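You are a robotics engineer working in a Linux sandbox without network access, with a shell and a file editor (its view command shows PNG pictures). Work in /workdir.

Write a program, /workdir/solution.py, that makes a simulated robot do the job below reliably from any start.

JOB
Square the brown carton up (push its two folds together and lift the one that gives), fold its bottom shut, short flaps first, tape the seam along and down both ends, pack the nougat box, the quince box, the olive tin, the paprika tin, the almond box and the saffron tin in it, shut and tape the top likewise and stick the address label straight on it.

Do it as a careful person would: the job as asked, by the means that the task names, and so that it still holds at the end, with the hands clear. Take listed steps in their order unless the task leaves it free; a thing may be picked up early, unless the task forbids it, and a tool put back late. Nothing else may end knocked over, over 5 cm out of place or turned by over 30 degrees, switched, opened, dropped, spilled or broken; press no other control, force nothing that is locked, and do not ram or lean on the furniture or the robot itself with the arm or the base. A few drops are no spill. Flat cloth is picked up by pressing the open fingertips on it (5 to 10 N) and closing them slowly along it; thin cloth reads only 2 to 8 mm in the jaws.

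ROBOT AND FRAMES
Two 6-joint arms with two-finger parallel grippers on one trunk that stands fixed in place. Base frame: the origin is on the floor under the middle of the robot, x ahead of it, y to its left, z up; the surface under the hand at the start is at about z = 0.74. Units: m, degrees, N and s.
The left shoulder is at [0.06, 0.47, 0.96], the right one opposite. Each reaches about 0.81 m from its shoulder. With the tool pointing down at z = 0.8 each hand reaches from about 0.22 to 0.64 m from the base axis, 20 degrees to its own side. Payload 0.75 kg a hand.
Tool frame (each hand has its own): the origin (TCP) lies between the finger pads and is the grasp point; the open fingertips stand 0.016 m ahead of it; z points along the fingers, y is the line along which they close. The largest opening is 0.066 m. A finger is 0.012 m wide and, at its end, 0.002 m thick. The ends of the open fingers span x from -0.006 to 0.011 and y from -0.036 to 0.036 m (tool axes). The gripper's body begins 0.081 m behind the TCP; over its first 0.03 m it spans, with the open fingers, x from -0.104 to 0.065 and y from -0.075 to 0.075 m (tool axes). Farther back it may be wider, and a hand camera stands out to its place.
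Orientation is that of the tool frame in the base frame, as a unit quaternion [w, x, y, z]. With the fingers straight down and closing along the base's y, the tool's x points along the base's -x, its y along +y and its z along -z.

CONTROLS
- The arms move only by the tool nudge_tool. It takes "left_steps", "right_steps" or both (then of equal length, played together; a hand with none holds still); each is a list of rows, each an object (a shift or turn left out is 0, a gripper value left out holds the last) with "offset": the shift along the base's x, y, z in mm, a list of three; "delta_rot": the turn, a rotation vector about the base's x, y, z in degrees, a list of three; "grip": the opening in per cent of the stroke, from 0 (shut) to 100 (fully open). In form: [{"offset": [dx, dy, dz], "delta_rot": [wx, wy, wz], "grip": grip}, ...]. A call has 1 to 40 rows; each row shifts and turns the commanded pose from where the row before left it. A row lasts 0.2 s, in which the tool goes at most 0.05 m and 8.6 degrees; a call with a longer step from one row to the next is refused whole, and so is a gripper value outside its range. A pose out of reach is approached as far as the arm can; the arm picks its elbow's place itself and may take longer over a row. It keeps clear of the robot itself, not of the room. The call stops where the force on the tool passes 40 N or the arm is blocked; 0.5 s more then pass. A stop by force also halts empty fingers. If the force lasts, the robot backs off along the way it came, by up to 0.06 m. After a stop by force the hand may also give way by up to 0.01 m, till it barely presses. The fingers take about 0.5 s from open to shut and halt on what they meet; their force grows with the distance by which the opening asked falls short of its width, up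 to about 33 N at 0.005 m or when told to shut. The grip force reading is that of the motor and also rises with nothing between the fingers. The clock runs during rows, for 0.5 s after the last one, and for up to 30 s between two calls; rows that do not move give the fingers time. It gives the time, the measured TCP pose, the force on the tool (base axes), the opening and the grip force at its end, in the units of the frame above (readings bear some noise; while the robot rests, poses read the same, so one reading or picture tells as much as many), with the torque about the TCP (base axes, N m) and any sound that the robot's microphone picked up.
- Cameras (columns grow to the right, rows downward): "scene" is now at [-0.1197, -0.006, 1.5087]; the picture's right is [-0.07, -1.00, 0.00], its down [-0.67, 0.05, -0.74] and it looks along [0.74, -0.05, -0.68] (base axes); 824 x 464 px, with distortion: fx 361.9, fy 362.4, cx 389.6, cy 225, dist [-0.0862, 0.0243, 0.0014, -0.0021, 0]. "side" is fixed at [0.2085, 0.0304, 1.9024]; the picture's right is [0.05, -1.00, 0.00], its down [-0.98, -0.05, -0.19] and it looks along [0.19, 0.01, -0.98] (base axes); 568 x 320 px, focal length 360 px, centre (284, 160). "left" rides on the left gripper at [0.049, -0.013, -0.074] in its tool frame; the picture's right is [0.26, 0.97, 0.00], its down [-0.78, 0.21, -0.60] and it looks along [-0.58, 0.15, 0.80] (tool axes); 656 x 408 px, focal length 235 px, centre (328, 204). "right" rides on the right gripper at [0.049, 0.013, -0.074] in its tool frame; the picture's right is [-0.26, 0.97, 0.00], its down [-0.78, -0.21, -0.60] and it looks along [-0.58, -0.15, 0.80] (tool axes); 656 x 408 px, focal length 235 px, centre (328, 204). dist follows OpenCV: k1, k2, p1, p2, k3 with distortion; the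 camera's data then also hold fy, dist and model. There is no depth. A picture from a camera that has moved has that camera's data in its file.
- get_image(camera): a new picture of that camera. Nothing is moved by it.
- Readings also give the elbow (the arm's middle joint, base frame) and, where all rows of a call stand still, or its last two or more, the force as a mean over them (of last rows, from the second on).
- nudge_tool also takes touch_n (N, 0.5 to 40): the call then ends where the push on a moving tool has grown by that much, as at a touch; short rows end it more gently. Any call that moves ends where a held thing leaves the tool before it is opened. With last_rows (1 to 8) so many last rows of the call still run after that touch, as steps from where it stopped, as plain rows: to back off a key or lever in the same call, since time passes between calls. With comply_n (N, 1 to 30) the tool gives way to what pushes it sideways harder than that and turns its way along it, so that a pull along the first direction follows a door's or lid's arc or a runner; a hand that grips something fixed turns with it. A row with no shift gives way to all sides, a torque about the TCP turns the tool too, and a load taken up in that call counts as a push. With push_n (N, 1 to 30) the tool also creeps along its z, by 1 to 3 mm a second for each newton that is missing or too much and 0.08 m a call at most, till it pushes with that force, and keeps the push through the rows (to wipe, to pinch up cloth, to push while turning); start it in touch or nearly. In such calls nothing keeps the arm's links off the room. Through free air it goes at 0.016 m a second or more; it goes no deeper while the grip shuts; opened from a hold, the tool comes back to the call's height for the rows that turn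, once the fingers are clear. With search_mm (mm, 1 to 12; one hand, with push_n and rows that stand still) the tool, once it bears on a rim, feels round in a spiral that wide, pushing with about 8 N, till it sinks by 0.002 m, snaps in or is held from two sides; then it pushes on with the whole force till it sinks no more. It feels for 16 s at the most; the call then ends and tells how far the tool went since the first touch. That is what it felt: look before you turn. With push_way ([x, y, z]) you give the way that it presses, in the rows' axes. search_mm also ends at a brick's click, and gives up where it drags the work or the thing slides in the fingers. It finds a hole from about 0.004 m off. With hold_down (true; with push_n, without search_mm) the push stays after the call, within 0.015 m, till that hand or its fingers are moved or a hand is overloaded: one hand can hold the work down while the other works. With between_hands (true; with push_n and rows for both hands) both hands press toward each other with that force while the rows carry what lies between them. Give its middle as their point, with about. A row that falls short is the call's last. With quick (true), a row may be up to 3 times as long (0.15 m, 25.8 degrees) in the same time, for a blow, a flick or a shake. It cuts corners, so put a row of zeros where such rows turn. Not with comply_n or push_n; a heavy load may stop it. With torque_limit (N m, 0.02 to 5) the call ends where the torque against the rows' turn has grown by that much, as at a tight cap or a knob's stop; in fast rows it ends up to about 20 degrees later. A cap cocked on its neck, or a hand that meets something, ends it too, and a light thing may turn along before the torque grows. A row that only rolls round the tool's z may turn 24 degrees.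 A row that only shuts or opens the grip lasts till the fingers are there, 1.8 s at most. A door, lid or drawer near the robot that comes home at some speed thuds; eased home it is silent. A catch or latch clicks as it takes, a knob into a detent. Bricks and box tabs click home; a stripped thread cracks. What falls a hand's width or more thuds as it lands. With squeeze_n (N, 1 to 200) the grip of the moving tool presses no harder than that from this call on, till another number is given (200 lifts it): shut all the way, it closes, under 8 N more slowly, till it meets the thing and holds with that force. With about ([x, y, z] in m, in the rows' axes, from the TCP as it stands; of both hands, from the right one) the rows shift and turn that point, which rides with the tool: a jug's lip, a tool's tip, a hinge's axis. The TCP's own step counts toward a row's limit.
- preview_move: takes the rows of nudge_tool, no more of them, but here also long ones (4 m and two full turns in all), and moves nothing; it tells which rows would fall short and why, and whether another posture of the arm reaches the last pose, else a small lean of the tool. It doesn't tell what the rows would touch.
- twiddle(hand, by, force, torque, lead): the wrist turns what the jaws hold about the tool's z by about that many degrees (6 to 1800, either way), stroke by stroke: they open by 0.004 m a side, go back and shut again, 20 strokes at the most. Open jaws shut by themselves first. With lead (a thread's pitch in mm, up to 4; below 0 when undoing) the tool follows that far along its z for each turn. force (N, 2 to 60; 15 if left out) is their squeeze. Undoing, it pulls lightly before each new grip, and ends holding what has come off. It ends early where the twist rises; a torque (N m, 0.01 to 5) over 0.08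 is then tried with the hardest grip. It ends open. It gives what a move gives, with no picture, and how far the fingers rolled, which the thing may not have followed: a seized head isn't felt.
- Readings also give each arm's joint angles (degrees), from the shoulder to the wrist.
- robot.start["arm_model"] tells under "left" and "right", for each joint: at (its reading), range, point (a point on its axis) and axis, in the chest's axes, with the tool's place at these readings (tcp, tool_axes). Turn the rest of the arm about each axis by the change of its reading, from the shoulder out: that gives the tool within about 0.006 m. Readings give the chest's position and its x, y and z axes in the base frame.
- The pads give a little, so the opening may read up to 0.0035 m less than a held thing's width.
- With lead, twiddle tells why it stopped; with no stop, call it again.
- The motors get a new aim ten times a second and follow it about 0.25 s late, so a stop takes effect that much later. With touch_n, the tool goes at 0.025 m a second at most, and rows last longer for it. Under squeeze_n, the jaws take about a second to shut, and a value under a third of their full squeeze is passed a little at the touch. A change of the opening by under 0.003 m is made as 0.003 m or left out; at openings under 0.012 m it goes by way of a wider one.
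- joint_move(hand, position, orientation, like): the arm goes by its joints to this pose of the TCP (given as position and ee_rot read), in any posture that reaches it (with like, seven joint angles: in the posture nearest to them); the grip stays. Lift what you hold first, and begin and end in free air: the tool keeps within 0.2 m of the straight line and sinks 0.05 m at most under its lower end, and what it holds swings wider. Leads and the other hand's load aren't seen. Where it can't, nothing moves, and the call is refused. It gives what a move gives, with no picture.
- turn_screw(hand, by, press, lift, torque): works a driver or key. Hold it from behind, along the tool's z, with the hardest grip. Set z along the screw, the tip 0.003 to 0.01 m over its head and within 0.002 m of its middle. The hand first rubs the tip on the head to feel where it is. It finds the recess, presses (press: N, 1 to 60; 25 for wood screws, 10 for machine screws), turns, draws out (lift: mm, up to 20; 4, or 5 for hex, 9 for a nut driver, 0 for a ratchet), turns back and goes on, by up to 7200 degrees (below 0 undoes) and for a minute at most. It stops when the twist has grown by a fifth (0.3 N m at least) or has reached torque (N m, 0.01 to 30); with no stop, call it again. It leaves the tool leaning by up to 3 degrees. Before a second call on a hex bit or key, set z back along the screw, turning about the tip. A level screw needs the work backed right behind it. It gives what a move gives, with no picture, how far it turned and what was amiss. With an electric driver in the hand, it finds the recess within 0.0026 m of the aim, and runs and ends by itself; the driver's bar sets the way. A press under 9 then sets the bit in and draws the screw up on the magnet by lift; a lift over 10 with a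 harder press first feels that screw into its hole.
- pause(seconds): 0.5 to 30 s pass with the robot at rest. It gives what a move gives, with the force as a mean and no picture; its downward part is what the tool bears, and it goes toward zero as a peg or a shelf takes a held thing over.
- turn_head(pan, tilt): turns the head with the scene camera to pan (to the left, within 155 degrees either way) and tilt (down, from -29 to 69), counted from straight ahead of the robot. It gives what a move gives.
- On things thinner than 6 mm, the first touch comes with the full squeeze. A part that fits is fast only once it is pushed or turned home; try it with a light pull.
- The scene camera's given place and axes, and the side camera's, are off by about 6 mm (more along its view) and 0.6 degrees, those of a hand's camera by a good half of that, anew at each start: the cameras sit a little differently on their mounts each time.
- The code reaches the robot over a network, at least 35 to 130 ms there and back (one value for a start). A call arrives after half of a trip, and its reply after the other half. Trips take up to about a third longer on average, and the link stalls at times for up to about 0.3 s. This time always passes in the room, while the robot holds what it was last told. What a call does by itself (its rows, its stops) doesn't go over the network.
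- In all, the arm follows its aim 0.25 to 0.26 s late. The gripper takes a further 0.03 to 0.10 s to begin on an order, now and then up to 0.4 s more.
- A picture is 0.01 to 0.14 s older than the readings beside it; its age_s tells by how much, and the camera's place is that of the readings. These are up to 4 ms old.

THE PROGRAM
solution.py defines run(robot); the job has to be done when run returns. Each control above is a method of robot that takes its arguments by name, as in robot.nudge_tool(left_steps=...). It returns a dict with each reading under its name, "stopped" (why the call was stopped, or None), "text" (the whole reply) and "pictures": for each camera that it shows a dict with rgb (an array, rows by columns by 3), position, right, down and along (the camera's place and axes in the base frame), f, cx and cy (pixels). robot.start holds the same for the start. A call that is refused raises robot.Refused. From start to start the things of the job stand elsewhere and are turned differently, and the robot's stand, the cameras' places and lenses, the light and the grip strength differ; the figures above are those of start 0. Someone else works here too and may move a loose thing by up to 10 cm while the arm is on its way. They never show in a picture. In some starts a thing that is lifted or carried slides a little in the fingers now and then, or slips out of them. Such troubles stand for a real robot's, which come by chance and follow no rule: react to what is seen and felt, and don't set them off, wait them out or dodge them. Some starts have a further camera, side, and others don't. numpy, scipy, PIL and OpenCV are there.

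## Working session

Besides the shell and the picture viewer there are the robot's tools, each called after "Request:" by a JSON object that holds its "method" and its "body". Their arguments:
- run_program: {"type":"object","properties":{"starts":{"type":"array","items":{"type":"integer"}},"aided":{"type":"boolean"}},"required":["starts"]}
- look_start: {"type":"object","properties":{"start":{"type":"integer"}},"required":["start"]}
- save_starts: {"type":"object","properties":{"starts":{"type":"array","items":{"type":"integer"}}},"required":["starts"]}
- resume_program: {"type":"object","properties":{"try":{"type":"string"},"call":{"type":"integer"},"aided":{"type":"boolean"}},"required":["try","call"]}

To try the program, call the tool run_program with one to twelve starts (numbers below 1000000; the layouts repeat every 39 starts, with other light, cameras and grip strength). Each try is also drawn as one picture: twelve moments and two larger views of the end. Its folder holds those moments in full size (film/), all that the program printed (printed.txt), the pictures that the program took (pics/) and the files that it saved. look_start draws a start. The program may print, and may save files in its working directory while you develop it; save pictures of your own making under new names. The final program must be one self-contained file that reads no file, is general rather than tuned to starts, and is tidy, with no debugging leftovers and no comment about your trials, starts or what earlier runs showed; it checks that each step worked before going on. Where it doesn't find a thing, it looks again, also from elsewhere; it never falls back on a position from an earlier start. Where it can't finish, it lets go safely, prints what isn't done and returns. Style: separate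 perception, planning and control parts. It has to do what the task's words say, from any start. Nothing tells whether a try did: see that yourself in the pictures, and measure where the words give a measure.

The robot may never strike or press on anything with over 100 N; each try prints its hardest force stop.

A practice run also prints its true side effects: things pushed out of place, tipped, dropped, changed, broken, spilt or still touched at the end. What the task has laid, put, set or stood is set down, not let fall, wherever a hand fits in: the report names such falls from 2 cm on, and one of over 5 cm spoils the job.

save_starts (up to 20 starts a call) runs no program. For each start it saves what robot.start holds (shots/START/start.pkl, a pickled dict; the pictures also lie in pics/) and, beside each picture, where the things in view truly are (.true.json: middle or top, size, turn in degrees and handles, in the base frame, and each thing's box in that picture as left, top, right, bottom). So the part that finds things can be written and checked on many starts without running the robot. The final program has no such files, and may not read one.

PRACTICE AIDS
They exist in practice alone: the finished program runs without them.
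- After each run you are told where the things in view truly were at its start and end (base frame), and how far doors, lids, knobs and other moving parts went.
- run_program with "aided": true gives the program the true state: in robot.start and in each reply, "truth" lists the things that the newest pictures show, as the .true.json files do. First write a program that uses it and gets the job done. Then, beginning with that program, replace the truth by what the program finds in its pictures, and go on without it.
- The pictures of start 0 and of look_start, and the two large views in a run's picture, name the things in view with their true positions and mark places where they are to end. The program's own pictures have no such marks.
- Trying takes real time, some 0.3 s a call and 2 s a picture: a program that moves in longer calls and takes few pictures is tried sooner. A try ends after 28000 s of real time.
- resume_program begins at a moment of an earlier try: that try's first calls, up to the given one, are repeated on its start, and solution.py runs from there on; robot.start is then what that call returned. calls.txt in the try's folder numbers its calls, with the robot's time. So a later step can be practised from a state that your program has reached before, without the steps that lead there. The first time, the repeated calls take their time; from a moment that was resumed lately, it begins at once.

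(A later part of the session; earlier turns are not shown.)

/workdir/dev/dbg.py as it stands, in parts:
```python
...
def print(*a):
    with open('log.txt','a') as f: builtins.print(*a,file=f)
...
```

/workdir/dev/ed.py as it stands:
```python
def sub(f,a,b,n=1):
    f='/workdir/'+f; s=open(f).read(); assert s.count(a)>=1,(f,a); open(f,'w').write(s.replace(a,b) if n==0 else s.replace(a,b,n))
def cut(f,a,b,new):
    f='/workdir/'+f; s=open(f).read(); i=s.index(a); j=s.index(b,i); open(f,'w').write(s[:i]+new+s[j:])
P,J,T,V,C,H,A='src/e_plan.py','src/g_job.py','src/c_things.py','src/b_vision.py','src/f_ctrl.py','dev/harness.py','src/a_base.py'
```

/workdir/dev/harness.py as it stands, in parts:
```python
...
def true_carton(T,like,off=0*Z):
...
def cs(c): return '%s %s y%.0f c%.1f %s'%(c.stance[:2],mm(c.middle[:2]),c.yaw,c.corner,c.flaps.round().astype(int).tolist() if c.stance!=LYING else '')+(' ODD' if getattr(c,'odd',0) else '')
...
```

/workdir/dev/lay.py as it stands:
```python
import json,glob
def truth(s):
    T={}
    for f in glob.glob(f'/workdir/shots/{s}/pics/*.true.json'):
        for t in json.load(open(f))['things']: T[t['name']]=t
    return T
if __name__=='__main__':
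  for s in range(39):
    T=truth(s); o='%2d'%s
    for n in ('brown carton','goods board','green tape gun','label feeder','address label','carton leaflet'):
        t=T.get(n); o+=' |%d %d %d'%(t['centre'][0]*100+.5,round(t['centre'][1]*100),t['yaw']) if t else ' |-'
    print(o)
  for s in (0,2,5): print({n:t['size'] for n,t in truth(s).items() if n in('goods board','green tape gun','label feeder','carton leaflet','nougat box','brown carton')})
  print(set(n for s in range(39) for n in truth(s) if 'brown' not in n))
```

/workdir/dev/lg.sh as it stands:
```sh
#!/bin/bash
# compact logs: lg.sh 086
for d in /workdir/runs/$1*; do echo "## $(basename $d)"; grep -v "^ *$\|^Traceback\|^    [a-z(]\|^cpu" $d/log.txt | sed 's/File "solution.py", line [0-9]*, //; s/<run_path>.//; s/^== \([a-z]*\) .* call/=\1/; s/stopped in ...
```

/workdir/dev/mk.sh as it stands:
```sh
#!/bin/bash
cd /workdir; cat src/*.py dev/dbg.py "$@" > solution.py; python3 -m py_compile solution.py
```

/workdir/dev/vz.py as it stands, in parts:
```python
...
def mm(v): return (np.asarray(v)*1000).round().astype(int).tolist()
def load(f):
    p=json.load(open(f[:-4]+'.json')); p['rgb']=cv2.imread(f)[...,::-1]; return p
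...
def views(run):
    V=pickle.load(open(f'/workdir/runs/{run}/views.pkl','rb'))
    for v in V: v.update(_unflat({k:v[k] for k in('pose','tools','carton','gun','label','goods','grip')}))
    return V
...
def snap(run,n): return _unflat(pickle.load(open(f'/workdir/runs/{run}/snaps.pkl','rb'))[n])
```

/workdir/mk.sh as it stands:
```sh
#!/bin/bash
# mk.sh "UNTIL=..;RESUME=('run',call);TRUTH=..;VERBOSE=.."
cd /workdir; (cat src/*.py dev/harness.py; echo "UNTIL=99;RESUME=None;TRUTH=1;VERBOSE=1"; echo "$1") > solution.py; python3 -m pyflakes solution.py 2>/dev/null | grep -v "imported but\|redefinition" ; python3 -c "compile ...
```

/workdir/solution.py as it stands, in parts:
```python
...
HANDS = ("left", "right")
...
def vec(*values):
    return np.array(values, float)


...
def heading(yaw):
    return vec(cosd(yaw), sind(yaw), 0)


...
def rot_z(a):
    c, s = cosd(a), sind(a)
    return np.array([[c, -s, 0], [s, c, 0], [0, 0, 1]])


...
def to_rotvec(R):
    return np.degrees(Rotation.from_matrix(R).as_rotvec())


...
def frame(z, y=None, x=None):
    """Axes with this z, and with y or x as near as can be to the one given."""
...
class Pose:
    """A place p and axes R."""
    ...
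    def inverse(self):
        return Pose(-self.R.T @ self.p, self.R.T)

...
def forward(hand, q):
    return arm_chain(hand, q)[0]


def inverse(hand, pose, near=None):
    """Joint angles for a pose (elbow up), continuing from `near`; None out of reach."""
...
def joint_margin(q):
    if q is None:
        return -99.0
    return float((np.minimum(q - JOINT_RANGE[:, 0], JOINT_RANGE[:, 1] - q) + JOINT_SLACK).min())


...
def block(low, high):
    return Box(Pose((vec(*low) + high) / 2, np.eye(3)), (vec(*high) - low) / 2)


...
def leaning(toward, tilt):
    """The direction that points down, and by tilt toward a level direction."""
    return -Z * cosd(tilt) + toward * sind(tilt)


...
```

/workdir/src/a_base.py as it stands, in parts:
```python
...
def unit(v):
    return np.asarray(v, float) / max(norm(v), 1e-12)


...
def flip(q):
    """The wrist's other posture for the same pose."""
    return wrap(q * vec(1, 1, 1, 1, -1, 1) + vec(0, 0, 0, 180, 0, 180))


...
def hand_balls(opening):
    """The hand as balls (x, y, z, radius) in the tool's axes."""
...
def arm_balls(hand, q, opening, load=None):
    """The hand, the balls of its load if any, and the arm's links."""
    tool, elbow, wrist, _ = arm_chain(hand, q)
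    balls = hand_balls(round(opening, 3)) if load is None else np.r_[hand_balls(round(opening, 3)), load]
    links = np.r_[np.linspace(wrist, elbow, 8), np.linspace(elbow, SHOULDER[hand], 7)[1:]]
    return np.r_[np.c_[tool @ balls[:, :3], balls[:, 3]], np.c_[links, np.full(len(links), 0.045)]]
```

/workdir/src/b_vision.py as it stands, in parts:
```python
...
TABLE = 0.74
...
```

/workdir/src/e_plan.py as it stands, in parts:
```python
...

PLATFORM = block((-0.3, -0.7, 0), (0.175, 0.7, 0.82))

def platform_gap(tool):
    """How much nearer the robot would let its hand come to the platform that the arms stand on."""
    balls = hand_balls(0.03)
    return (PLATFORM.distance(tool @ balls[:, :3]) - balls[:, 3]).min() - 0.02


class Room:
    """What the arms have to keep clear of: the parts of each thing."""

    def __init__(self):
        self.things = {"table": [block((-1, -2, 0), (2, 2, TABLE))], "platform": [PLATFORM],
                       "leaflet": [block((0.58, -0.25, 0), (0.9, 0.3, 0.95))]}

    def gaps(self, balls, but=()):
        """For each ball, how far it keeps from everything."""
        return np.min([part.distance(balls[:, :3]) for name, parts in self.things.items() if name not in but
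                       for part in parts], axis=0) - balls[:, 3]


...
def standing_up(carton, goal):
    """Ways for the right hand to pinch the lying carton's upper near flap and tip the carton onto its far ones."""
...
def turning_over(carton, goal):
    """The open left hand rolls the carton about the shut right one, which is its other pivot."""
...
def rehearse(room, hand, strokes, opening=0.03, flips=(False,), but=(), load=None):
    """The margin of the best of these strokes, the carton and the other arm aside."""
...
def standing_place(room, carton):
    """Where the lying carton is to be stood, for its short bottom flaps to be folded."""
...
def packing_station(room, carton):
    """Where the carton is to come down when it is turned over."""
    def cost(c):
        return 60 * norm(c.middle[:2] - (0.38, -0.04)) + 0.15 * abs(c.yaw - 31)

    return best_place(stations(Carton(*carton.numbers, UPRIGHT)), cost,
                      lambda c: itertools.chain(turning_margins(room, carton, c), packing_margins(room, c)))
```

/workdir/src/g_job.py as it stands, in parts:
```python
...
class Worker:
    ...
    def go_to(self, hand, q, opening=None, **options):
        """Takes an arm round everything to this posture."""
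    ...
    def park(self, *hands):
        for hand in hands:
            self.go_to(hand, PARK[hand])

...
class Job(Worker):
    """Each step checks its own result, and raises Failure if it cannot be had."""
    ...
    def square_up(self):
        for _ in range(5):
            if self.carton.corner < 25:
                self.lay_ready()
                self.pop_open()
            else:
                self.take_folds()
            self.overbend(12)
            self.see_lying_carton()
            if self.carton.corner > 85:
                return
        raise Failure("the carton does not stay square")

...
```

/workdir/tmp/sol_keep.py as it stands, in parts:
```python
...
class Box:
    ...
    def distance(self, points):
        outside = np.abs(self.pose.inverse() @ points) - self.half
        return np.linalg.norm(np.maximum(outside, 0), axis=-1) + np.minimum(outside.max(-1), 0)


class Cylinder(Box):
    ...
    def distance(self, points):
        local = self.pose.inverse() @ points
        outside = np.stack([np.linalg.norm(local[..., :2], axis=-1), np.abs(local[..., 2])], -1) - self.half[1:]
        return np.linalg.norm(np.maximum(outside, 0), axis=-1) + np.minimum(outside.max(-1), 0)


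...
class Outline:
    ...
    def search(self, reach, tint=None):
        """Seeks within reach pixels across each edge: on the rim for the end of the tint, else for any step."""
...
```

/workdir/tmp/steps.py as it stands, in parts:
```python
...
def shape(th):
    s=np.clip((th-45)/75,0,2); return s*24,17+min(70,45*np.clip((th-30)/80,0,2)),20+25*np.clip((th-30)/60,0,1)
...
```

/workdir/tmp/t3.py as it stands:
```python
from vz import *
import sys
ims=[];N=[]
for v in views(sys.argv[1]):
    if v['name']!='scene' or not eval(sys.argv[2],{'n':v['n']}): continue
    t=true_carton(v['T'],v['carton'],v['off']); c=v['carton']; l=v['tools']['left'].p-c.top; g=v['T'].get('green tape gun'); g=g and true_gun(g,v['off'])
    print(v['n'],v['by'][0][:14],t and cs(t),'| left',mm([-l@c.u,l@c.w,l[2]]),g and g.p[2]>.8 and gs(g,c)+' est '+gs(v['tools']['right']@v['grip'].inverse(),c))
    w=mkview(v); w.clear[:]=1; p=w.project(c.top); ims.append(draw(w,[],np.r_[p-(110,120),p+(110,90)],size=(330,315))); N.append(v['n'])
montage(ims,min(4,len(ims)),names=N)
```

```bash
cd /workdir && export PYTHONPATH=dev:tmp:$PYTHONPATH OMP_NUM_THREADS=1; ls runs/090_start78/film runs/090_start89/film; python3 tmp/t3.py 090_start78 "80<n<110"; python3 - <<'E'
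from vz import *
for r in ('090_start78','090_start89','090_start79','090_start87','090_start83'):
    for v in views(r):
        if v['name']=='scene' and v['by'][1] in('stand_up','fold_short_flaps') and v['n']<125: 
            t=true_carton(v['T'],v['carton'],v['off']); print(r,v['n'],v['by'][1],t and cs(t),'| exp',cs(v['carton']))
E
```

```text
runs/090_start78/film:
00_0s.png
01_18s.png
02_51s.png
03_76s.png
04_91s.png
05_112s.png
06_126s.png
07_156s.png
08_187s.png
09_223s.png
10_258s.png
11_281s.png

runs/090_start89/film:
00_0s.png
01_18s.png
02_60s.png
03_86s.png
04_102s.png
05_121s.png
06_159s.png
07_184s.png
08_241s.png
09_248s.png
10_303s.png
11_350s.png
82 see_lying_cart ly [398, 51] y-99 c89.1  | left [392, -140, 195] False
84 see_carton ly [398, 51] y-99 c89.1  | left [402, -138, 194] None
91 see_carton on [392, 2] y-91 c84.6 [0, 0, 0, 0] | left [471, -64, 149] False
94 see_carton on [392, 2] y-91 c84.6 [0, 0, 0, 0] | left [139, 3, 102] None
106 see_carton on [382, 5] y-36 c84.6 [80, 0, 1, 0] | left [467, -73, 149] False
109 see_carton on [388, 4] y-24 c63.7 [1, 0, 1, 0] | left [105, 2, 104] None
```

View /workdir/tmp/a.png

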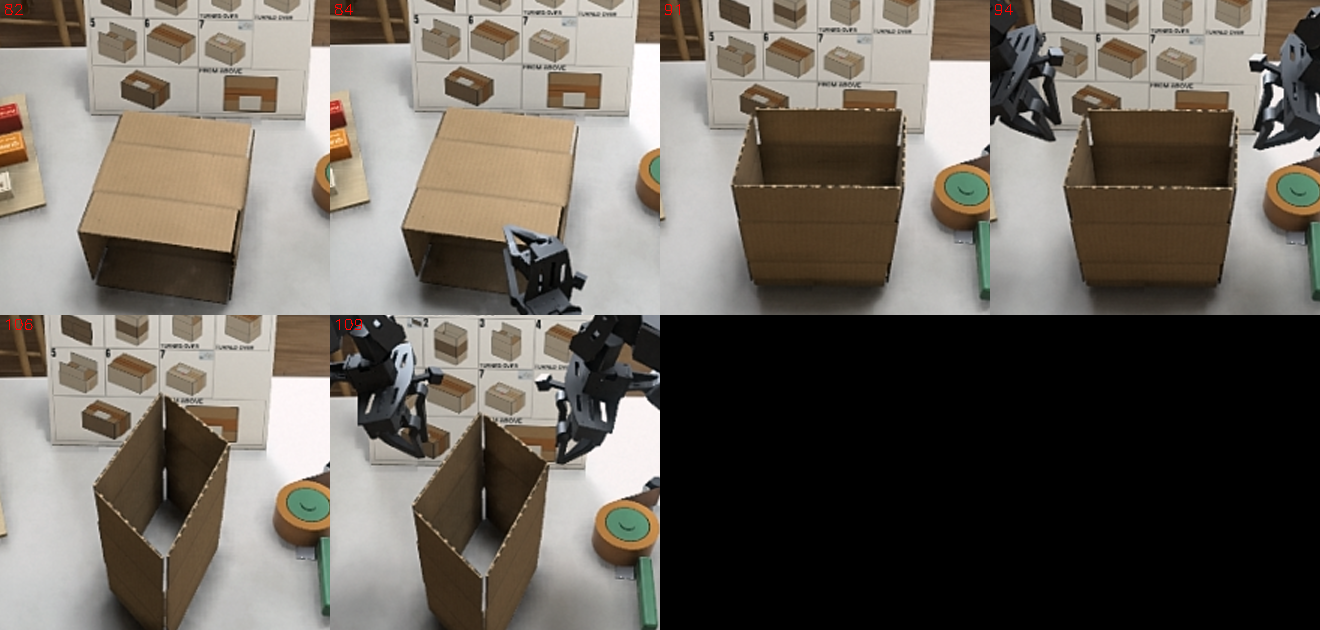

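```bash
cd /workdir && export PYTHONPATH=dev:tmp:$PYTHONPATH OMP_NUM_THREADS=1; python3 - <<'E'
from vz import *
for s in range(78,90):
    r='090_start%d'%s; o=[]
    for v in views(r):
        if v['name']=='scene' and v['n']>60 and len(o)<9 and v['carton'].corner>20:
            w=[(n[13],t['now']) for n,t in v['T'].items() if n.endswith('wall')]
            o.append('%d %s %s'%(v['n'],v['carton'].stance[:2],w and '%.1f'%(w[0][1] if w[0][0]!='b' else 180-w[0][1])))
    print(s,' | '.join(o))
v=[v for v in views('090_start78') if v['n']==91][0]
for n,t in v['T'].items():
    if 'carton' in n: print(n,{k:x for k,x in t.items() if k not in('name','box')})
E
```

```text
78 82 ly 89.1 | 84 ly 89.1 | 91 on 84.6 | 94 on 84.6 | 106 on [] | 109 on 63.7 | 113 on 63.7 | 116 on 63.7 | 117 on 63.7
79 74 ly [] | 76 ly 91.5 | 83 on 89.0 | 86 on 89.0 | 97 on 88.7 | 99 on 88.7 | 106 on 88.5 | 109 on 88.5 | 115 on 88.5
80 115 ly [] | 182 ly [] | 252 ly 91.8 | 254 ly 91.8 | 261 on 89.3 | 264 on 89.3 | 274 on 88.9 | 277 on 88.9 | 289 on 88.9
81 74 ly 87.3 | 76 ly 87.3 | 83 on 87.3 | 86 on 87.3 | 98 on 87.3 | 100 on 87.3 | 107 on 87.3 | 110 on 87.3 | 118 on 88.0
82 
83 83 ly 91.8 | 85 ly 91.8 | 92 on 91.0 | 95 on 91.0 | 107 on 90.9 | 109 on 90.9 | 116 on 90.6 | 119 on 90.6 | 127 on 89.6
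84 75 ly 91.8 | 77 ly 91.8 | 84 on 89.6 | 87 on 89.6 | 96 on 89.5 | 98 on 89.5 | 105 on 89.2 | 108 on 89.2 | 116 on 89.1
85 75 ly 90.3 | 77 ly 90.3 | 84 on 87.9 | 87 on 87.9 | 99 on 87.5 | 102 on 87.5 | 114 on 87.3 | 116 on 87.3 | 123 on 87.2
86 89 ly [] | 91 ly 91.8 | 98 on 89.0 | 101 on 89.0 | 113 on 89.1 | 115 on 89.1 | 122 on 88.8 | 125 on 88.8 | 131 on 88.0
87 67 ly 88.6 | 69 ly 88.6 | 76 on 87.2 | 79 on 87.2 | 91 on 87.3 | 93 on 87.3 | 100 on 87.3 | 103 on 87.3 | 111 on 89.0
88 82 ly 91.8 | 84 ly 91.8 | 91 on 83.0 | 94 on 83.0 | 105 on [] | 108 on 65.4 | 119 on [] | 122 on 65.1
89 73 ly 89.9 | 75 ly 89.9 | 82 on 81.5 | 85 on 81.5 | 97 on [] | 100 on 64.8 | 103 on 64.8 | 104 on 64.8 | 109 on 64.8
brown carton {'centre': [0.324, 0.009, 0.859], 'size': [0.21, 0.096, 0.004], 'yaw': -91.0, 'tilt': 90, 'foot_top_z': [0.811, 0.907]}
brown carton inside {'top': [0.396, 0.008, 0.901], 'size': [0.198, 0.128], 'yaw': -91.0}
brown carton left bottom flap {'centre': [0.397, 0.108, 0.939], 'handles': [[0.419, 0.106, 0.966]], 'moves': 'turns', 'axis': [0.99, -0.11, 0.0], 'pivot': [0.397, 0.108, 0.903], 'now': -0.0, 'shut_open': [90.0, 0.0]}
brown carton right bottom flap {'centre': [0.394, -0.106, 0.939], 'handles': [[0.371, -0.103, 0.966]], 'moves': 'turns', 'axis': [-0.99, 0.11, 0.0], 'pivot': [0.394, -0.106, 0.903], 'now': -0.0, 'shut_open': [90.0, 0.0]}
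brown carton left wall {'centre': [0.397, 0.108, 0.859], 'moves': 'turns', 'axis': [0.0, 0.0, 1.0], 'pivot': [0.467, 0.099, 0.859], 'now': 84.6, 'shut_open': [90.0, 0.0]}
brown carton right wall {'centre': [0.394, -0.106, 0.859], 'moves': 'turns', 'axis': [0.0, 0.0, 1.0], 'pivot': [0.324, -0.096, 0.859], 'now': 84.6, 'shut_open': [90.0, 0.0]}
```

```bash
cd /workdir && export PYTHONPATH=dev:tmp:$PYTHONPATH OMP_NUM_THREADS=1; python3 - <<'E'
import cv2,numpy as np
ims=[cv2.imread('runs/090_start%s.png'%n) for n in('78/film/07_156s','89/film/06_159s')]
print(ims[0].shape)
cv2.imwrite('tmp/a.png',np.hstack([cv2.resize(i,None,fx=640/i.shape[1],fy=640/i.shape[1]) for i in ims]))
E
grep -l "held ly" runs/*/log.txt | tail -8; grep -h "held ly" runs/*/log.txt | tail -20; grep -rh "wall" runs/090_start78/printed.txt | head -3
```

```text
(400, 640, 3)
runs/073_start17/log.txt
runs/073_start3/log.txt
runs/074_start17/log.txt
runs/075_start17/log.txt
  held ly [411, 35] y-88 c135.0  ODD
  held ly [382, -3] y-90 c135.0  ODD
  held ly [361, 70] y34 c89.9  ODD
  held ly [408, -4] y-90 c2.0 
```

View /workdir/tmp/a.png

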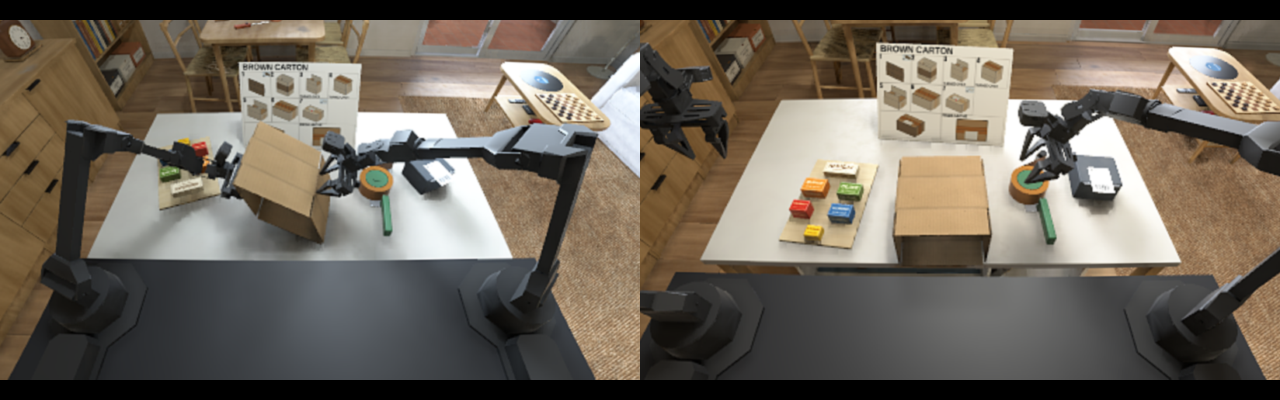

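```bash
cd /workdir && sed -i 's/self.overbend(12)/self.overbend(30)/' src/g_job.py && ./mk.sh "UNTIL=3;RESUME=None;TRUTH=0;VERBOSE=2"
```

```text
(no output)
```

Request:
{"method": "run_program", "body": {"starts": [78,88,89], "aided": true}}

```text
start 78: the program ran to its end; ended at 209 s after 92 calls; force stops 0; side effects: none; picture: runs/091_start78/film.png
truly, at the start (base frame, m): brown carton middle [0.407, 0.092, 0.742], turned -74.0 degrees; nougat box middle [0.468, 0.385, 0.762], turned 109.0 degrees; brown carton inside top [0.366, 0.081, 0.813], turned -74.0 degrees; quince box middle [0.56, 0.361, 0.767], turned 109.0 degrees; olive tin middle [0.527, 0.46, 0.765], turned 109.0 degrees; paprika tin middle [0.639, 0.378, 0.77], turned 109.0 degrees; almond box middle [0.602, 0.486, 0.768], turned 109.0 degrees; saffron tin middle [0.681, 0.452, 0.762], turned 109.0 degrees; address label middle [0.487, -0.44, 0.815], turned -65.0 degrees; brown carton back bottom flap middle [0.365, -0.065, 0.751], turned to 0.0 degrees (shut 90.0, open 0.0); brown carton back wall middle [0.446, -0.042, 0.751], turned to 178.0 degrees (shut 90.0, open 0.0); brown carton front bottom flap middle [0.326, 0.069, 0.742], turned to 0.0 degrees (shut 90.0, open 0.0); brown carton left bottom flap middle [0.32, 0.104, 0.748], turned to 0.0 degrees (shut 90.0, open 0.0); brown carton left wall middle [0.397, 0.126, 0.748], turned to 2.0 degrees (shut 90.0, open 0.0); goods board middle [0.562, 0.417, 0.745], turned 109.0 degrees; brown carton back top flap middle [0.526, -0.018, 0.751], turned to 0.0 degrees (shut 90.0, open 0.0)
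truly, at the end (base frame, m): brown carton middle [0.324, 0.009, 0.859], turned -91.0 degrees; nougat box middle [0.468, 0.385, 0.762], turned 109.0 degrees; brown carton inside top [0.395, 0.008, 0.901], turned -91.0 degrees; quince box middle [0.56, 0.361, 0.767], turned 109.0 degrees; olive tin middle [0.527, 0.46, 0.765], turned 109.0 degrees; paprika tin middle [0.639, 0.378, 0.77], turned 109.0 degrees; almond box middle [0.602, 0.486, 0.768], turned 109.0 degrees; saffron tin middle [0.681, 0.452, 0.762], turned 109.0 degrees; address label middle [0.487, -0.44, 0.815], turned -65.0 degrees; label feeder middle [0.521, -0.424, 0.777], turned -65.0 degrees; brown carton left bottom flap middle [0.397, 0.109, 0.939], turned to 0.0 degrees (shut 90.0, open 0.0); brown carton right bottom flap middle [0.394, -0.104, 0.939], turned to -0.0 degrees (shut 90.0, open 0.0); goods board middle [0.562, 0.417, 0.745], turned 109.0 degrees; green tape gun middle [0.442, -0.243, 0.769], turned -5.0 degrees; brown carton left wall middle [0.397, 0.109, 0.859], turned to 85.3 degrees (shut 90.0, open 0.0); brown carton right wall middle [0.394, -0.104, 0.859], turned to 85.3 degrees (shut 90.0, open 0.0)
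truly, parts that move: brown carton back bottom flap turns from 90 (shut) to 0 (open) degrees: 0 at the start, -7.2 to 0.5 on the way, 0.5 at the end; brown carton back wall turns from 90 (shut) to 0 (open) degrees: 178 at the start, 45 to 178 on the way, 94.7 at the end; brown carton front bottom flap turns from 90 (shut) to 0 (open) degrees: 0 at the start, 0 to 0.1 on the way, 0.1 at the end; brown carton left bottom flap turns from 90 (shut) to 0 (open) degrees: 0 at the start, 0 to 0 on the way, 0 at the end; brown carton left wall turns from 90 (shut) to 0 (open) degrees: 2 at the start, 2 to 135 on the way, 85.3 at the end; brown carton back top flap turns from 90 (shut) to 0 (open) degrees: 0 at the start, 0 to 0.1 on the way, 0.1 at the end; brown carton front top flap turns from 90 (shut) to 0 (open) degrees: 0 at the start, 0 to 0.4 on the way, 0.4 at the end; brown carton left top flap turns from 90 (shut) to 0 (open) degrees: 0 at the start, 0 to 0 on the way, 0 at the end

start 88: the program ran to its end; ended at 211 s after 89 calls; force stops 0; side effects: none; picture: runs/091_start88/film.png
truly, at the start (base frame, m): brown carton middle [0.476, 0.007, 0.742], turned -95.0 degrees; nougat box middle [0.507, 0.21, 0.762], turned -171.0 degrees; brown carton inside top [0.434, 0.011, 0.813], turned -95.0 degrees; quince box middle [0.546, 0.298, 0.767], turned -171.0 degrees; olive tin middle [0.443, 0.281, 0.765], turned -171.0 degrees; paprika tin middle [0.542, 0.378, 0.77], turned -171.0 degrees; almond box middle [0.43, 0.36, 0.768], turned -171.0 degrees; saffron tin middle [0.476, 0.432, 0.762], turned -171.0 degrees; address label middle [0.488, -0.485, 0.815], turned -115.0 degrees; goods board middle [0.491, 0.309, 0.745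], turned -171.0 degrees; brown carton front bottom flap middle [0.392, 0.014, 0.742], turned to 0.0 degrees (shut 90.0, open 0.0); brown carton back bottom flap middle [0.38, -0.125, 0.751], turned to 0.0 degrees (shut 90.0, open 0.0); brown carton left bottom flap middle [0.399, 0.049, 0.748], turned to 0.0 degrees (shut 90.0, open 0.0); brown carton back wall middle [0.463, -0.132, 0.751], turned to 178.0 degrees (shut 90.0, open 0.0); brown carton left wall middle [0.479, 0.042, 0.748], turned to 2.0 degrees (shut 90.0, open 0.0); brown carton left top flap middle [0.559, 0.035, 0.748], turned to 0.0 degrees (shut 90.0, open 0.0)
truly, at the end (base frame, m): brown carton middle [0.369, -0.08, 0.859], turned -73.0 degrees; nougat box middle [0.507, 0.21, 0.762], turned -171.0 degrees; brown carton inside top [0.438, -0.06, 0.901], turned -73.0 degrees; quince box middle [0.546, 0.298, 0.767], turned -171.0 degrees; olive tin middle [0.443, 0.281, 0.765], turned -171.0 degrees; paprika tin middle [0.542, 0.378, 0.77], turned -171.0 degrees; almond box middle [0.43, 0.36, 0.768], turned -171.0 degrees; saffron tin middle [0.476, 0.432, 0.762], turned -171.0 degrees; address label middle [0.488, -0.485, 0.815], turned -115.0 degrees; label feeder middle [0.522, -0.501, 0.777], turned -115.0 degrees; brown carton right bottom flap middle [0.471, -0.173, 0.939], turned to -0.0 degrees (shut 90.0, open 0.0); green tape gun middle [0.448, -0.307, 0.769], turned 5.0 degrees; goods board middle [0.491, 0.309, 0.745], turned -171.0 degrees; brown carton right wall middle [0.471, -0.173, 0.859], turned to 81.1 degrees (shut 90.0, open 0.0); brown carton front bottom flap middle [0.369, -0.08, 0.943], turned to 0.1 degrees (shut 90.0, open 0.0); brown carton right top flap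 middle [0.471, -0.173, 0.779], turned to -1.2 degrees (shut 90.0, open 0.0)
truly, parts that move: brown carton front bottom flap turns from 90 (shut) to 0 (open) degrees: 0 at the start, 0 to 0.1 on the way, 0.1 at the end; brown carton back bottom flap turns from 90 (shut) to 0 (open) degrees: 0 at the start, -10.3 to 1.2 on the way, 1.2 at the end; brown carton left bottom flap turns from 90 (shut) to 0 (open) degrees: 0 at the start, 0 to 0 on the way, -0 at the end; brown carton back wall turns from 90 (shut) to 0 (open) degrees: 178 at the start, 45 to 178 on the way, 90 at the end; brown carton left wall turns from 90 (shut) to 0 (open) degrees: 2 at the start, 2 to 135 on the way, 90 at the end; brown carton left top flap turns from 90 (shut) to 0 (open) degrees: 0 at the start, 0 to 0 on the way, -0 at the end; brown carton front top flap turns from 90 (shut) to 0 (open) degrees: 0 at the start, 0 to 0 on the way, 0 at the end; brown carton back top flap turns from 90 (shut) to 0 (open) degrees: 0 at the start, 0 to 0 on the way, 0 at the end

start 89: the program ran to its end; ended at 205 s after 85 calls; force stops 0; side effects: none; picture: runs/091_start89/film.png
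truly, at the start (base frame, m): brown carton middle [0.439, 0.079, 0.742], turned -80.0 degrees; nougat box middle [0.552, 0.312, 0.762], turned -96.0 degrees; brown carton inside top [0.398, 0.071, 0.813], turned -80.0 degrees; quince box middle [0.479, 0.373, 0.767], turned -96.0 degrees; olive tin middle [0.467, 0.269, 0.765], turned -96.0 degrees; paprika tin middle [0.4, 0.392, 0.77], turned -96.0 degrees; almond box middle [0.387, 0.278, 0.768], turned -96.0 degrees; saffron tin middle [0.33, 0.342, 0.762], turned -96.0 degrees; address label middle [0.473, -0.434, 0.815], turned -95.0 degrees; goods board middle [0.453, 0.323, 0.745], turned -96.0 degrees; brown carton back bottom flap middle [0.382, -0.074, 0.751], turned to 0.0 degrees (shut 90.0, open 0.0); brown carton front bottom flap middle [0.357, 0.064, 0.742], turned to 0.0 degrees (shut 90.0, open 0.0); brown carton left bottom flap middle [0.354, 0.099, 0.748], turned to 0.0 degrees (shut 90.0, open 0.0); brown carton left top flap middle [0.512, 0.128, 0.748], turned to 0.0 degrees (shut 90.0, open 0.0); brown carton back wall middle [0.464, -0.059, 0.751], turned to 178.0 degrees (shut 90.0, open 0.0); brown carton left wall middle [0.433, 0.113, 0.748], turned to 2.0 degrees (shut 90.0, open 0.0)
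truly, at the end (base frame, m): brown carton middle [0.328, 0.028, 0.859], turned -103.0 degrees; nougat box middle [0.552, 0.312, 0.762], turned -96.0 degrees; brown carton inside top [0.398, 0.012, 0.901], turned -103.0 degrees; quince box middle [0.479, 0.373, 0.767], turned -96.0 degrees; olive tin middle [0.467, 0.269, 0.765], turned -96.0 degrees; paprika tin middle [0.4, 0.392, 0.77], turned -96.0 degrees; almond box middle [0.387, 0.278, 0.768], turned -96.0 degrees; saffron tin middle [0.33, 0.342, 0.762], turned -96.0 degrees; address label middle [0.473, -0.434, 0.815], turned -95.0 degrees; label feeder middle [0.511, -0.437, 0.777], turned -95.0 degrees; goods board middle [0.453, 0.323, 0.745], turned -96.0 degrees; brown carton left bottom flap middle [0.422, 0.114, 0.939], turned to 0.0 degrees (shut 90.0, open 0.0); green tape gun middle [0.455, -0.251, 0.769], turned 1.0 degrees; brown carton right bottom flap middle [0.374, -0.094, 0.939], turned to 0.0 degrees (shut 90.0, open 0.0); brown carton left wall middle [0.422, 0.114, 0.859], turned to 88.4 degrees (shut 90.0, open 0.0); brown carton right wall middle [0.374, -0.094, 0.859], turned to 88.4 degrees (shut 90.0, open 0.0)
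truly, parts that move: brown carton back bottom flap turns from 90 (shut) to 0 (open) degrees: 0 at the start, -6.6 to 1.3 on the way, 1.3 at the end; brown carton front bottom flap turns from 90 (shut) to 0 (open) degrees: 0 at the start, 0 to 0.4 on the way, 0.4 at the end; brown carton left bottom flap turns from 90 (shut) to 0 (open) degrees: 0 at the start, 0 to 0 on the way, 0 at the end; brown carton left top flap turns from 90 (shut) to 0 (open) degrees: 0 at the start, 0 to 0 on the way, 0 at the end; brown carton back wall turns from 90 (shut) to 0 (open) degrees: 178 at the start, 45 to 178 on the way, 91.6 at the end; brown carton left wall turns from 90 (shut) to 0 (open) degrees: 2 at the start, 2 to 135 on the way, 88.4 at the end; brown carton back top flap turns from 90 (shut) to 0 (open) degrees: 0 at the start, 0 to 0 on the way, 0 at the end; brown carton front top flap turns from 90 (shut) to 0 (open) degrees: 0 at the start, 0 to 0 on the way, 0 at the end
```

```bash
cd /workdir && dev/lg.sh 091 150 | grep -v "VISION \[" | grep -v "^flat\|t[0-9]* overb"; export PYTHONPATH=dev:tmp:$PYTHONPATH OMP_NUM_THREADS=1; python3 - <<'E'
from vz import *
for r in ['091_start78','091_start88','091_start89']+['090_start%d'%s for s in(79,81,83,85,87)]:
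    S=pickle.load(open(f'runs/{r}/snaps.pkl','rb')); n=sorted(S)[2]; s=snap(r,n); room,c=s['room'],s['carton']
    g=standing_place(room,c); W=standing_up(c,g)
    print(r,cs(c),'->',cs(g),[round(rehearse(room,'right',[w])) for w in W],[mm(min(platform_gap(p) for p,_ in w)) for w in W])
E
```

```text
## 091_start78
=finding 0 t0 
=squaring 46 t98 
  line_up 49 ly [423, 26] y-74 c2.0  d [0, 0] 0.1 -0.0
  lay_ready 53 ly [416, 34] y-94 c2.0  d [0, -1] 0.0 0.6
  line_up 56 ly [416, 34] y-94 c2.0  d [0, 0] -0.2 -0.1
  lay_ready 60 ly [401, 41] y-99 c2.0  d [0, -1] -0.1 -0.6
  line_up 63 ly [401, 41] y-99 c2.0  d [0, 0] -0.1 -0.6
  held ly [404, 35] y-99 c135.0  ODD
  lying 83 ly [398, 44] y-99 c90.6  d [-2, 1] -0.1 -1.6
=standing 83 t187 
  line_up 85 ly [398, 44] y-99 c90.6  d [-2, 0] -0.3 -0.4
  stand_up 92 on [392, 3] y-91 c85.3 [0, 0, 0, 0] d [-1, 0] -1.3 1.6
== end call 92 t208 
## 091_start88
=finding 0 t0 
=squaring 46 t101 
  line_up 49 ly [470, -57] y-95 c2.0  d [0, 0] 0.6 -0.2
  lay_ready 53 ly [373, -41] y-92 c2.0  d [0, -1] 0.1 0.5
  line_up 56 ly [373, -41] y-92 c2.0  d [0, -1] 0.1 0.4
  lay_ready 60 ly [363, -38] y-90 c2.0  d [0, -1] 0.3 0.1
  line_up 63 ly [363, -38] y-90 c2.0  d [0, -1] 0.4 -0.5
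  held ly [372, -42] y-91 c135.0  ODD
  lying 80 ly [365, -57] y-90 c92.1  !!VISION ly [364, -52] y-89 c86.5 
=standing 80 t189 
  line_up 82 ly [366, -57] y-90 c92.1  !!VISION ly [364, -52] y-89 c86.7 
  !83 t198 send  right hand out of reach, approached as far as the arm can  [1.7, 0.0, -1.3] [-1.6, -2.8, 5.3]
  stand_up 89 on [441, -65] y-73 c81.1 [0, 0, 0, 0] d [0, -1] -1.3 1.5
== end call 89 t210 
## 091_start89
=finding 0 t0 
=squaring 46 t97 
  line_up 49 ly [451, 8] y-80 c2.0  d [0, 0] -0.1 -0.3
  lay_ready 53 ly [370, 1] y-89 c2.0  d [-1, 0] -0.2 0.7
  line_up 56 ly [370, 1] y-89 c2.0  d [-2, 0] -0.4 0.3
  held ly [375, -5] y-89 c135.0  ODD
  lying 76 ly [368, -9] y-89 c92.1  !!VISION ly [366, -4] y-89 c87.1 
=standing 76 t182 
  line_up 78 ly [368, -9] y-89 c92.1  d [-2, 2] 0.1 -2.2
  stand_up 85 on [397, 8] y-103 c88.4 [0, 0, 0, 0] d [-1, -1] 1.5 -0.6
== end call 85 t204 
091_start78 ly [397, 45] y-99 c89.0  -> on [390, 0] y-90 c89.0 [0, 0, 0, 0] [-11, -99, -8] [-11, -11, -8]
091_start88 ly [364, -52] y-89 c86.5  -> on [390, 0] y-90 c86.5 [0, 0, 0, 0] [-14, -99, -17] [-14, -13, -17]
091_start89 ly [366, -4] y-89 c87.1  -> on [390, 0] y-90 c87.1 [0, 0, 0, 0] [-14, -99, -16] [-14, -13, -16]
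090_start79 ly [429, 7] y-101 c89.5  -> on [390, 0] y-90 c89.5 [0, 0, 0, 0] [4, -99, 3] [4, 7, 3]
090_start81 ly [360, -6] y-100 c87.6  -> on [390, 0] y-90 c87.6 [0, 0, 0, 0] [-14, -99, -17] [-14, -13, -17]
090_start83 ly [361, -35] y-100 c90.2  -> on [390, 0] y-90 c90.2 [0, 0, 0, 0] [-14, -99, -17] [-14, -13, -17]
090_start85 ly [424, 4] y-91 c86.1  -> on [390, 0] y-90 c86.1 [0, 0, 0, 0] [5, -99, -1] [5, 7, 8]
090_start87 ly [432, 16] y-92 c87.9  -> on [390, 0] y-90 c87.9 [0, 0, 0, 0] [6, -99, 1] [6, 7, 11]
```

```bash
cd /workdir && sed -i 's/self.overbend(30)/self.overbend(15)/' src/g_job.py && cat src/*.py > solution.py && cat >> solution.py <<'E'

import pickle
def run(robot):
    job=Job(robot); job.room.things["unknown"]=[block((0,-1,0),(1,1,.82))]; job.park(*HANDS); out=[]
    rng=np.random.default_rng(0)
    for hand,sg in (("left",1),("right",-1)):
        job.go_to(hand,inverse(hand,Pose(vec(.3,.1*sg,1.05),frame(vec(.4,-.7*sg,-.6),x=-Z))))
        arm=job.arms[hand]; n=0
        while n<70:
            yaw=rng.uniform(-80,-15)*sg; z=leaning(heading(yaw),90-rng.uniform(-5,40)); R=frame(z,x=-Z)@rot_z(rng.uniform(-180,180))
            if n%2: p=vec(rng.uniform(.2,.32),rng.uniform(-.1,.15)*sg,.99); way=-Z
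            else: p=vec(.42,rng.uniform(-.05,.15)*sg,rng.uniform(.78,.87)); way=-X
            P=[Pose(p+way*.002*k,R) for k in range(120)]; g=[platform_gap(q) for q in P]; k=next((k for k in range(120) if g[k]<-.035),None)
            if k is None or k<33: continue
            P=P[k-33:k+1]; now=forward(hand,arm.aim); mid=Pose(vec(*P[0].p[:2],1.05),R)
            if min(joint_margin(inverse(hand,q,arm.q)) for q in (mid,P[0],P[-1]))<8: continue
            rows=[]
            for q in [mid]+P: rows.append({"offset":((q.p-now.p)*1000).tolist(),"delta_rot":to_rotvec(q.R@now.R.T).tolist()}); now=q
            r=robot.preview_move(**{hand+"_steps":rows}); n+=1
            out.append((hand,[(q.p,q.R) for q in P],r["text"],arm.q,arm.aim))
        job.park(hand)
    pickle.dump(out,open("probe.pkl","wb"))
E
```

```text
(no output)
```

Request:
{"method": "run_program", "body": {"starts": [79], "aided": true}}

```text
start 79: the program ran to its end; ended at 36 s after 146 calls; force stops 0; side effects: none; picture: runs/092_start79/film.png
truly, at the start (base frame, m): brown carton middle [0.471, 0.047, 0.742], turned -118.0 degrees; nougat box middle [0.57, 0.378, 0.762], turned -73.0 degrees; brown carton inside top [0.434, 0.067, 0.813], turned -118.0 degrees; quince box middle [0.478, 0.404, 0.767], turned -73.0 degrees; olive tin middle [0.509, 0.305, 0.765], turned -73.0 degrees; paprika tin middle [0.399, 0.39, 0.77], turned -73.0 degrees; almond box middle [0.432, 0.281, 0.768], turned -73.0 degrees; saffron tin middle [0.354, 0.317, 0.762], turned -73.0 degrees; address label middle [0.423, -0.495, 0.815], turned -110.0 degrees; brown carton back bottom flap middle [0.332, -0.037, 0.751], turned to 0.0 degrees (shut 90.0, open 0.0); goods board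 middle [0.474, 0.349, 0.745], turned -73.0 degrees; brown carton back wall middle [0.406, -0.076, 0.751], turned to 178.0 degrees (shut 90.0, open 0.0); brown carton front bottom flap middle [0.397, 0.086, 0.742], turned to 0.0 degrees (shut 90.0, open 0.0); brown carton left bottom flap middle [0.417, 0.116, 0.748], turned to 0.0 degrees (shut 90.0, open 0.0); brown carton back top flap middle [0.48, -0.116, 0.751], turned to 0.0 degrees (shut 90.0, open 0.0); brown carton left wall middle [0.488, 0.078, 0.748], turned to 2.0 degrees (shut 90.0, open 0.0)
truly, at the end (base frame, m): brown carton middle [0.471, 0.047, 0.742], turned -118.0 degrees; nougat box middle [0.57, 0.378, 0.762], turned -73.0 degrees; brown carton inside top [0.434, 0.067, 0.813], turned -118.0 degrees; quince box middle [0.478, 0.404, 0.767], turned -73.0 degrees; olive tin middle [0.509, 0.305, 0.765], turned -73.0 degrees; paprika tin middle [0.399, 0.39, 0.77], turned -73.0 degrees; almond box middle [0.432, 0.281, 0.768], turned -73.0 degrees; saffron tin middle [0.354, 0.317, 0.762], turned -73.0 degrees; address label middle [0.423, -0.495, 0.815], turned -110.0 degrees; label feeder middle [0.458, -0.508, 0.777], turned -110.0 degrees; goods board middle [0.474, 0.349, 0.745], turned -73.0 degrees; green tape gun middle [0.454, -0.299, 0.769], turned 5.0 degrees
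truly, parts that move: brown carton back bottom flap turns from 90 (shut) to 0 (open) degrees: 0 at the start, 0 to 0 on the way, 0 at the end; brown carton back wall turns from 90 (shut) to 0 (open) degrees: 178 at the start, 178 to 178 on the way, 178 at the end; brown carton front bottom flap turns from 90 (shut) to 0 (open) degrees: 0 at the start, 0 to 0 on the way, 0 at the end; brown carton left bottom flap turns from 90 (shut) to 0 (open) degrees: 0 at the start, 0 to 0 on the way, 0 at the end; brown carton back top flap turns from 90 (shut) to 0 (open) degrees: 0 at the start, 0 to 0 on the way, 0 at the end; brown carton left wall turns from 90 (shut) to 0 (open) degrees: 2 at the start, 2 to 2 on the way, 2 at the end
```

```bash
cd /workdir && python3 - <<'E'
import pickle
o=pickle.load(open('runs/092_start79/probe.pkl','rb'))
for x in o[:3]: print(x[2][:900]); print('--')
E
```

```text
left hand would fall short: row 1, 2, 3, 4, 5, 6, 7, 8, 9, 10, 11, 12, 13, 14, 15, 16, 17, 18, 19, 20, 21, 22, 23, 24, 25, 26, 27, 28, 29, 30, 31, 32, 33, 34, 35 (row 1: joint 4 at its end (1 is at the shoulder); short by 0.069 m and 81.0 degrees; no clear posture reaches the last pose from here; it does with the tool turned by [2.0, 8.0, -29.0] degrees about the base axes)
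--
left hand would fall short: row 21, 22, 23, 24, 25, 26, 27, 28, 29, 30, 31, 32, 33, 34, 35 (row 21: the arm would meet the robot's body; short by 0.005 m and 0.0 degrees; no clear posture reaches the last pose from here; it does with the tool turned by [9.0, 28.0, -4.0] degrees about the base axes)
--
left hand would fall short: row 20, 21, 22, 23, 24, 25, 26, 27, 28, 29, 30, 31, 32, 33, 34, 35 (row 20: the arm would meet the robot's body; short by 0.004 m and 0.0 degrees; no clear posture reaches the last pose from here; it does with the tool turned by [5.0, 11.0, 9.0] degrees about the base axes)
--
```

```bash
cd /workdir && export PYTHONPATH=dev:tmp:$PYTHONPATH OMP_NUM_THREADS=1; cat > tmp/pr.py <<'E'
from vz import *
import re
o=pickle.load(open('runs/092_start79/probe.pkl','rb')); D=[]
for hand,P,text,q,aim in o:
    m=re.search(r"\(row (\d+): the arm would meet the robot's body; short by ([\d.]+)",text)
    if not m or int(m[1])<3: continue
    k=int(m[1])-2; p=Pose(*P[k]); way=unit(P[1][0]-P[0][0]); p=p-way*float(m[2]); b=hand_balls(.03); g=PLATFORM.distance(p@b[:,:3])-b[:,3]
    D.append((hand,p,way,g.min(),g.argmin()))
if __name__=='__main__':
    print(len(D))
    from collections import defaultdict
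    G=defaultdict(list)
    for h,p,w,g,i in D: G[(int(i),'down' if w[2] else 'back')].append(round(g*1000))
    for k in sorted(G): print(k,hand_balls(.03)[k[0]]*1000,sorted(G[k]))
E
python3 tmp/pr.py
```

```text
72
(5, 'down') [  2.5 -24.1 -44.6  18.7] [31]
(10, 'down') [  2.5  19.6 -12.4  12.3] [31]
(16, 'back') [   0.  -55. -100.   27.] [-4, -4, -3]
(16, 'down') [   0.  -55. -100.   27.] [-2, 4, 11, 11, 13, 13, 17, 17, 26]
(19, 'back') [   0.   55. -100.   27.] [-9, -7, -5, -4, -2, 2]
(19, 'down') [   0.   55. -100.   27.] [2, 4, 9, 15, 15, 16, 18, 23, 24]
(20, 'back') [ -78.    0. -105.   32.] [2, 2, 5, 5, 6, 6, 8, 8, 8, 8, 8, 9]
(20, 'down') [ -78.    0. -105.   32.] [11, 12, 14, 14, 14, 15, 15, 16, 16, 19, 19, 20, 21, 21, 21]
(22, 'back') [ 48.   0. -95.  21.] [2]
(22, 'down') [ 48.   0. -95.  21.] [9, 13, 14, 19, 19]
(24, 'back') [   0.    0. -175.   36.] [3, 7, 9, 9, 13, 15, 16, 17, 17, 18]
```

```bash
cd /workdir && export PYTHONPATH=dev:tmp:$PYTHONPATH OMP_NUM_THREADS=1; cat > tmp/pr2.py <<'E'
from pr import *
from scipy.optimize import least_squares
def mk(x):
    B=np.array([(x[2],x[3],x[4],x[5]),(x[2],-x[3],x[4],x[5]),(x[6],0,x[7],x[8]),(x[9],0,x[10],x[11]),(0,0,-.175,x[12]),(0,0,-.135,x[12]),(.0025,.02,-.012,x[13]),(.0025,-.02,-.012,x[13]),(.0025,.025,-.045,x[13]+.006),(.0025,-.025,-.045,x[13]+.006)])
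    return block((-.3,-.7,0),(x[0],.7,x[1])),B
x0=np.array([.175,.82,0,.055,-.1,.035,-.078,-.105,.045,.048,-.095,.033,.048,.04])
def f(x):
    pl,B=mk(x); return np.r_[[(pl.distance(p@B[:,:3])-B[:,3]).min() for _,p,*_ in D],(x-x0)*.08]*1000
r=least_squares(f,x0,loss='soft_l1',f_scale=2,x_scale=.01); print(mm(r.x)); e=f(r.x)[:len(D)]; print(np.sort(e).round(),e.std())
E
python3 tmp/pr2.py
```

```text
[168, 824, -3, 50, -81, 41, -88, -108, 38, 62, -92, 17, 50, 41]
[-14.  -5.  -5.  -5.  -5.  -4.  -4.  -4.  -3.  -3.  -3.  -3.  -3.  -2.  -2.  -2.  -2.  -2.  -2.  -2.  -2.  -1.  -1.  -1.  -1.  -1.  -1.  -1.  -0.  -0.  -0.  -0.  -0.  -0.  -0.  -0.  -0.   0.   0.
   0.   0.   0.   0.   1.   1.   1.   1.   1.   1.   1.   1.   1.   2.   2.   2.   2.   2.   2.   2.   3.   3.   3.   3.   3.   3.   3.   4.   4.   6.   9.   9.  11.] 3.4914790093142214
```

```bash
cd /workdir && export PYTHONPATH=dev:tmp:$PYTHONPATH OMP_NUM_THREADS=1; python3 - <<'E'
from ed import *
cut(P,'PLATFORM = block','class Room','''PLATFORM = block((-0.3, -0.7, 0), (0.168, 0.7, 0.824))
CLEARANCE = np.array([(0, 0.05, -0.081, 0.041), (0, -0.05, -0.081, 0.041), (-0.088, 0, -0.108, 0.038),
                      (0, 0, -0.135, 0.05), (0, 0, -0.175, 0.05), (0, 0, -0.03, 0.06)])


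def platform_gap(tool):
    """How much nearer the robot would let its hand come to the platform that the arms stand on."""
    return (PLATFORM.distance(tool @ CLEARANCE[:, :3]) - CLEARANCE[:, 3]).min()


''')
E
cat > tmp/to.py <<'E'
from vz import *
def show(hand,stroke,flipped,opening,every=1):
    q=inverse(hand,stroke[0][0]); q=flip(q) if flipped else q
    for i,(p,_) in enumerate(stroke):
        q=inverse(hand,p,q)
        if q is None: print(i,'unreach'); return
        b=arm_balls(hand,q,opening)
        if i%every==0 or i>len(stroke)-7 or i<4: print(i,q.round(),'jm %.0f plat %.0f table %.0f'%(joint_margin(q),1000*platform_gap(p),1000*(b[:,2]-b[:,3]-TABLE).min()))
if __name__=='__main__':
  for r,n in (('090_start79',181),):
    s=snap(r,n); c=s['carton']; g=packing_station(s['room'],c); print(cs(c),cs(g))
    S=turning_over(c,g); show('left',S['left'],True,.066,3); show('right',S['right'],False,0,30)
E
python3 tmp/to.py
```

```text
on [342, -57] y33 c90.1 [90, 89, 90, 88] up [385, -15] y33 c90.1 [0, 0, 0, 0]
0 [  67.   38.  133.   10.  -86. -175.] jm 7 plat -8 table 19
1 [  66.   41.  128.   10.  -83. -176.] jm 6 plat -11 table 9
2 [  66.   42.  125.    9.  -81. -176.] jm 6 plat -7 table 9
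3 [  66.   42.  125.    9.  -81. -176.] jm 6 plat -7 table 9
6 [  66.   32.  128.   10.  -74. -167.] jm 15 plat 15 table 61
9 [  65.   30.  129.   11.  -72. -138.] jm 33 plat 1 table 88
12 [  64.   30.  130.   11.  -71. -108.] jm 34 plat 30 table 92
15 [ 62.  30. 131.   9. -70. -77.] jm 35 plat 45 table 84
18 [ 60.  32. 131.   8. -69. -46.] jm 36 plat 38 table 82
21 [ 58.  34. 131.   3. -66. -15.] jm 36 plat 39 table 66
24 [ 55.  41. 128.  -4. -66.   7.] jm 29 plat 32 table 22
25 [ 55.  46. 126.  -4. -69.   7.] jm 24 plat 28 table -4
26 [ 55.  46. 126.  -4. -69.   7.] jm 24 plat 28 table -4
27 [ 54.  46. 129.  -4. -72.   7.] jm 24 plat 20 table -4
28 [ 54.  35. 135.  -4. -67.   7.] jm 35 plat 30 table 46
29 [ 54.  12. 140.  -5. -49.   9.] jm 38 plat 104 table 146
0 [  21.   38.   89.   55.   78. -127.] jm 32 plat 202 table 111
1 [  24.   38.   91.   57.   75. -127.] jm 32 plat 187 table 101
2 [  26.   38.   91.   58.   74. -127.] jm 32 plat 181 table 101
3 [  26.   38.   91.   58.   74. -127.] jm 32 plat 181 table 101
24 [  28.   53.   71.   58.   75. -122.] jm 17 plat 219 table 50
25 [  28.   57.   70.   58.   73. -124.] jm 13 plat 219 table 24
26 [  28.   57.   70.   58.   73. -124.] jm 13 plat 219 table 24
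27 [  26.   57.   70.   57.   75. -124.] jm 13 plat 227 table 24
28 [  25.   51.   71.   56.   78. -121.] jm 19 plat 234 table 74
29 [  23.   42.   67.   54.   87. -111.] jm 28 plat 265 table 174
```

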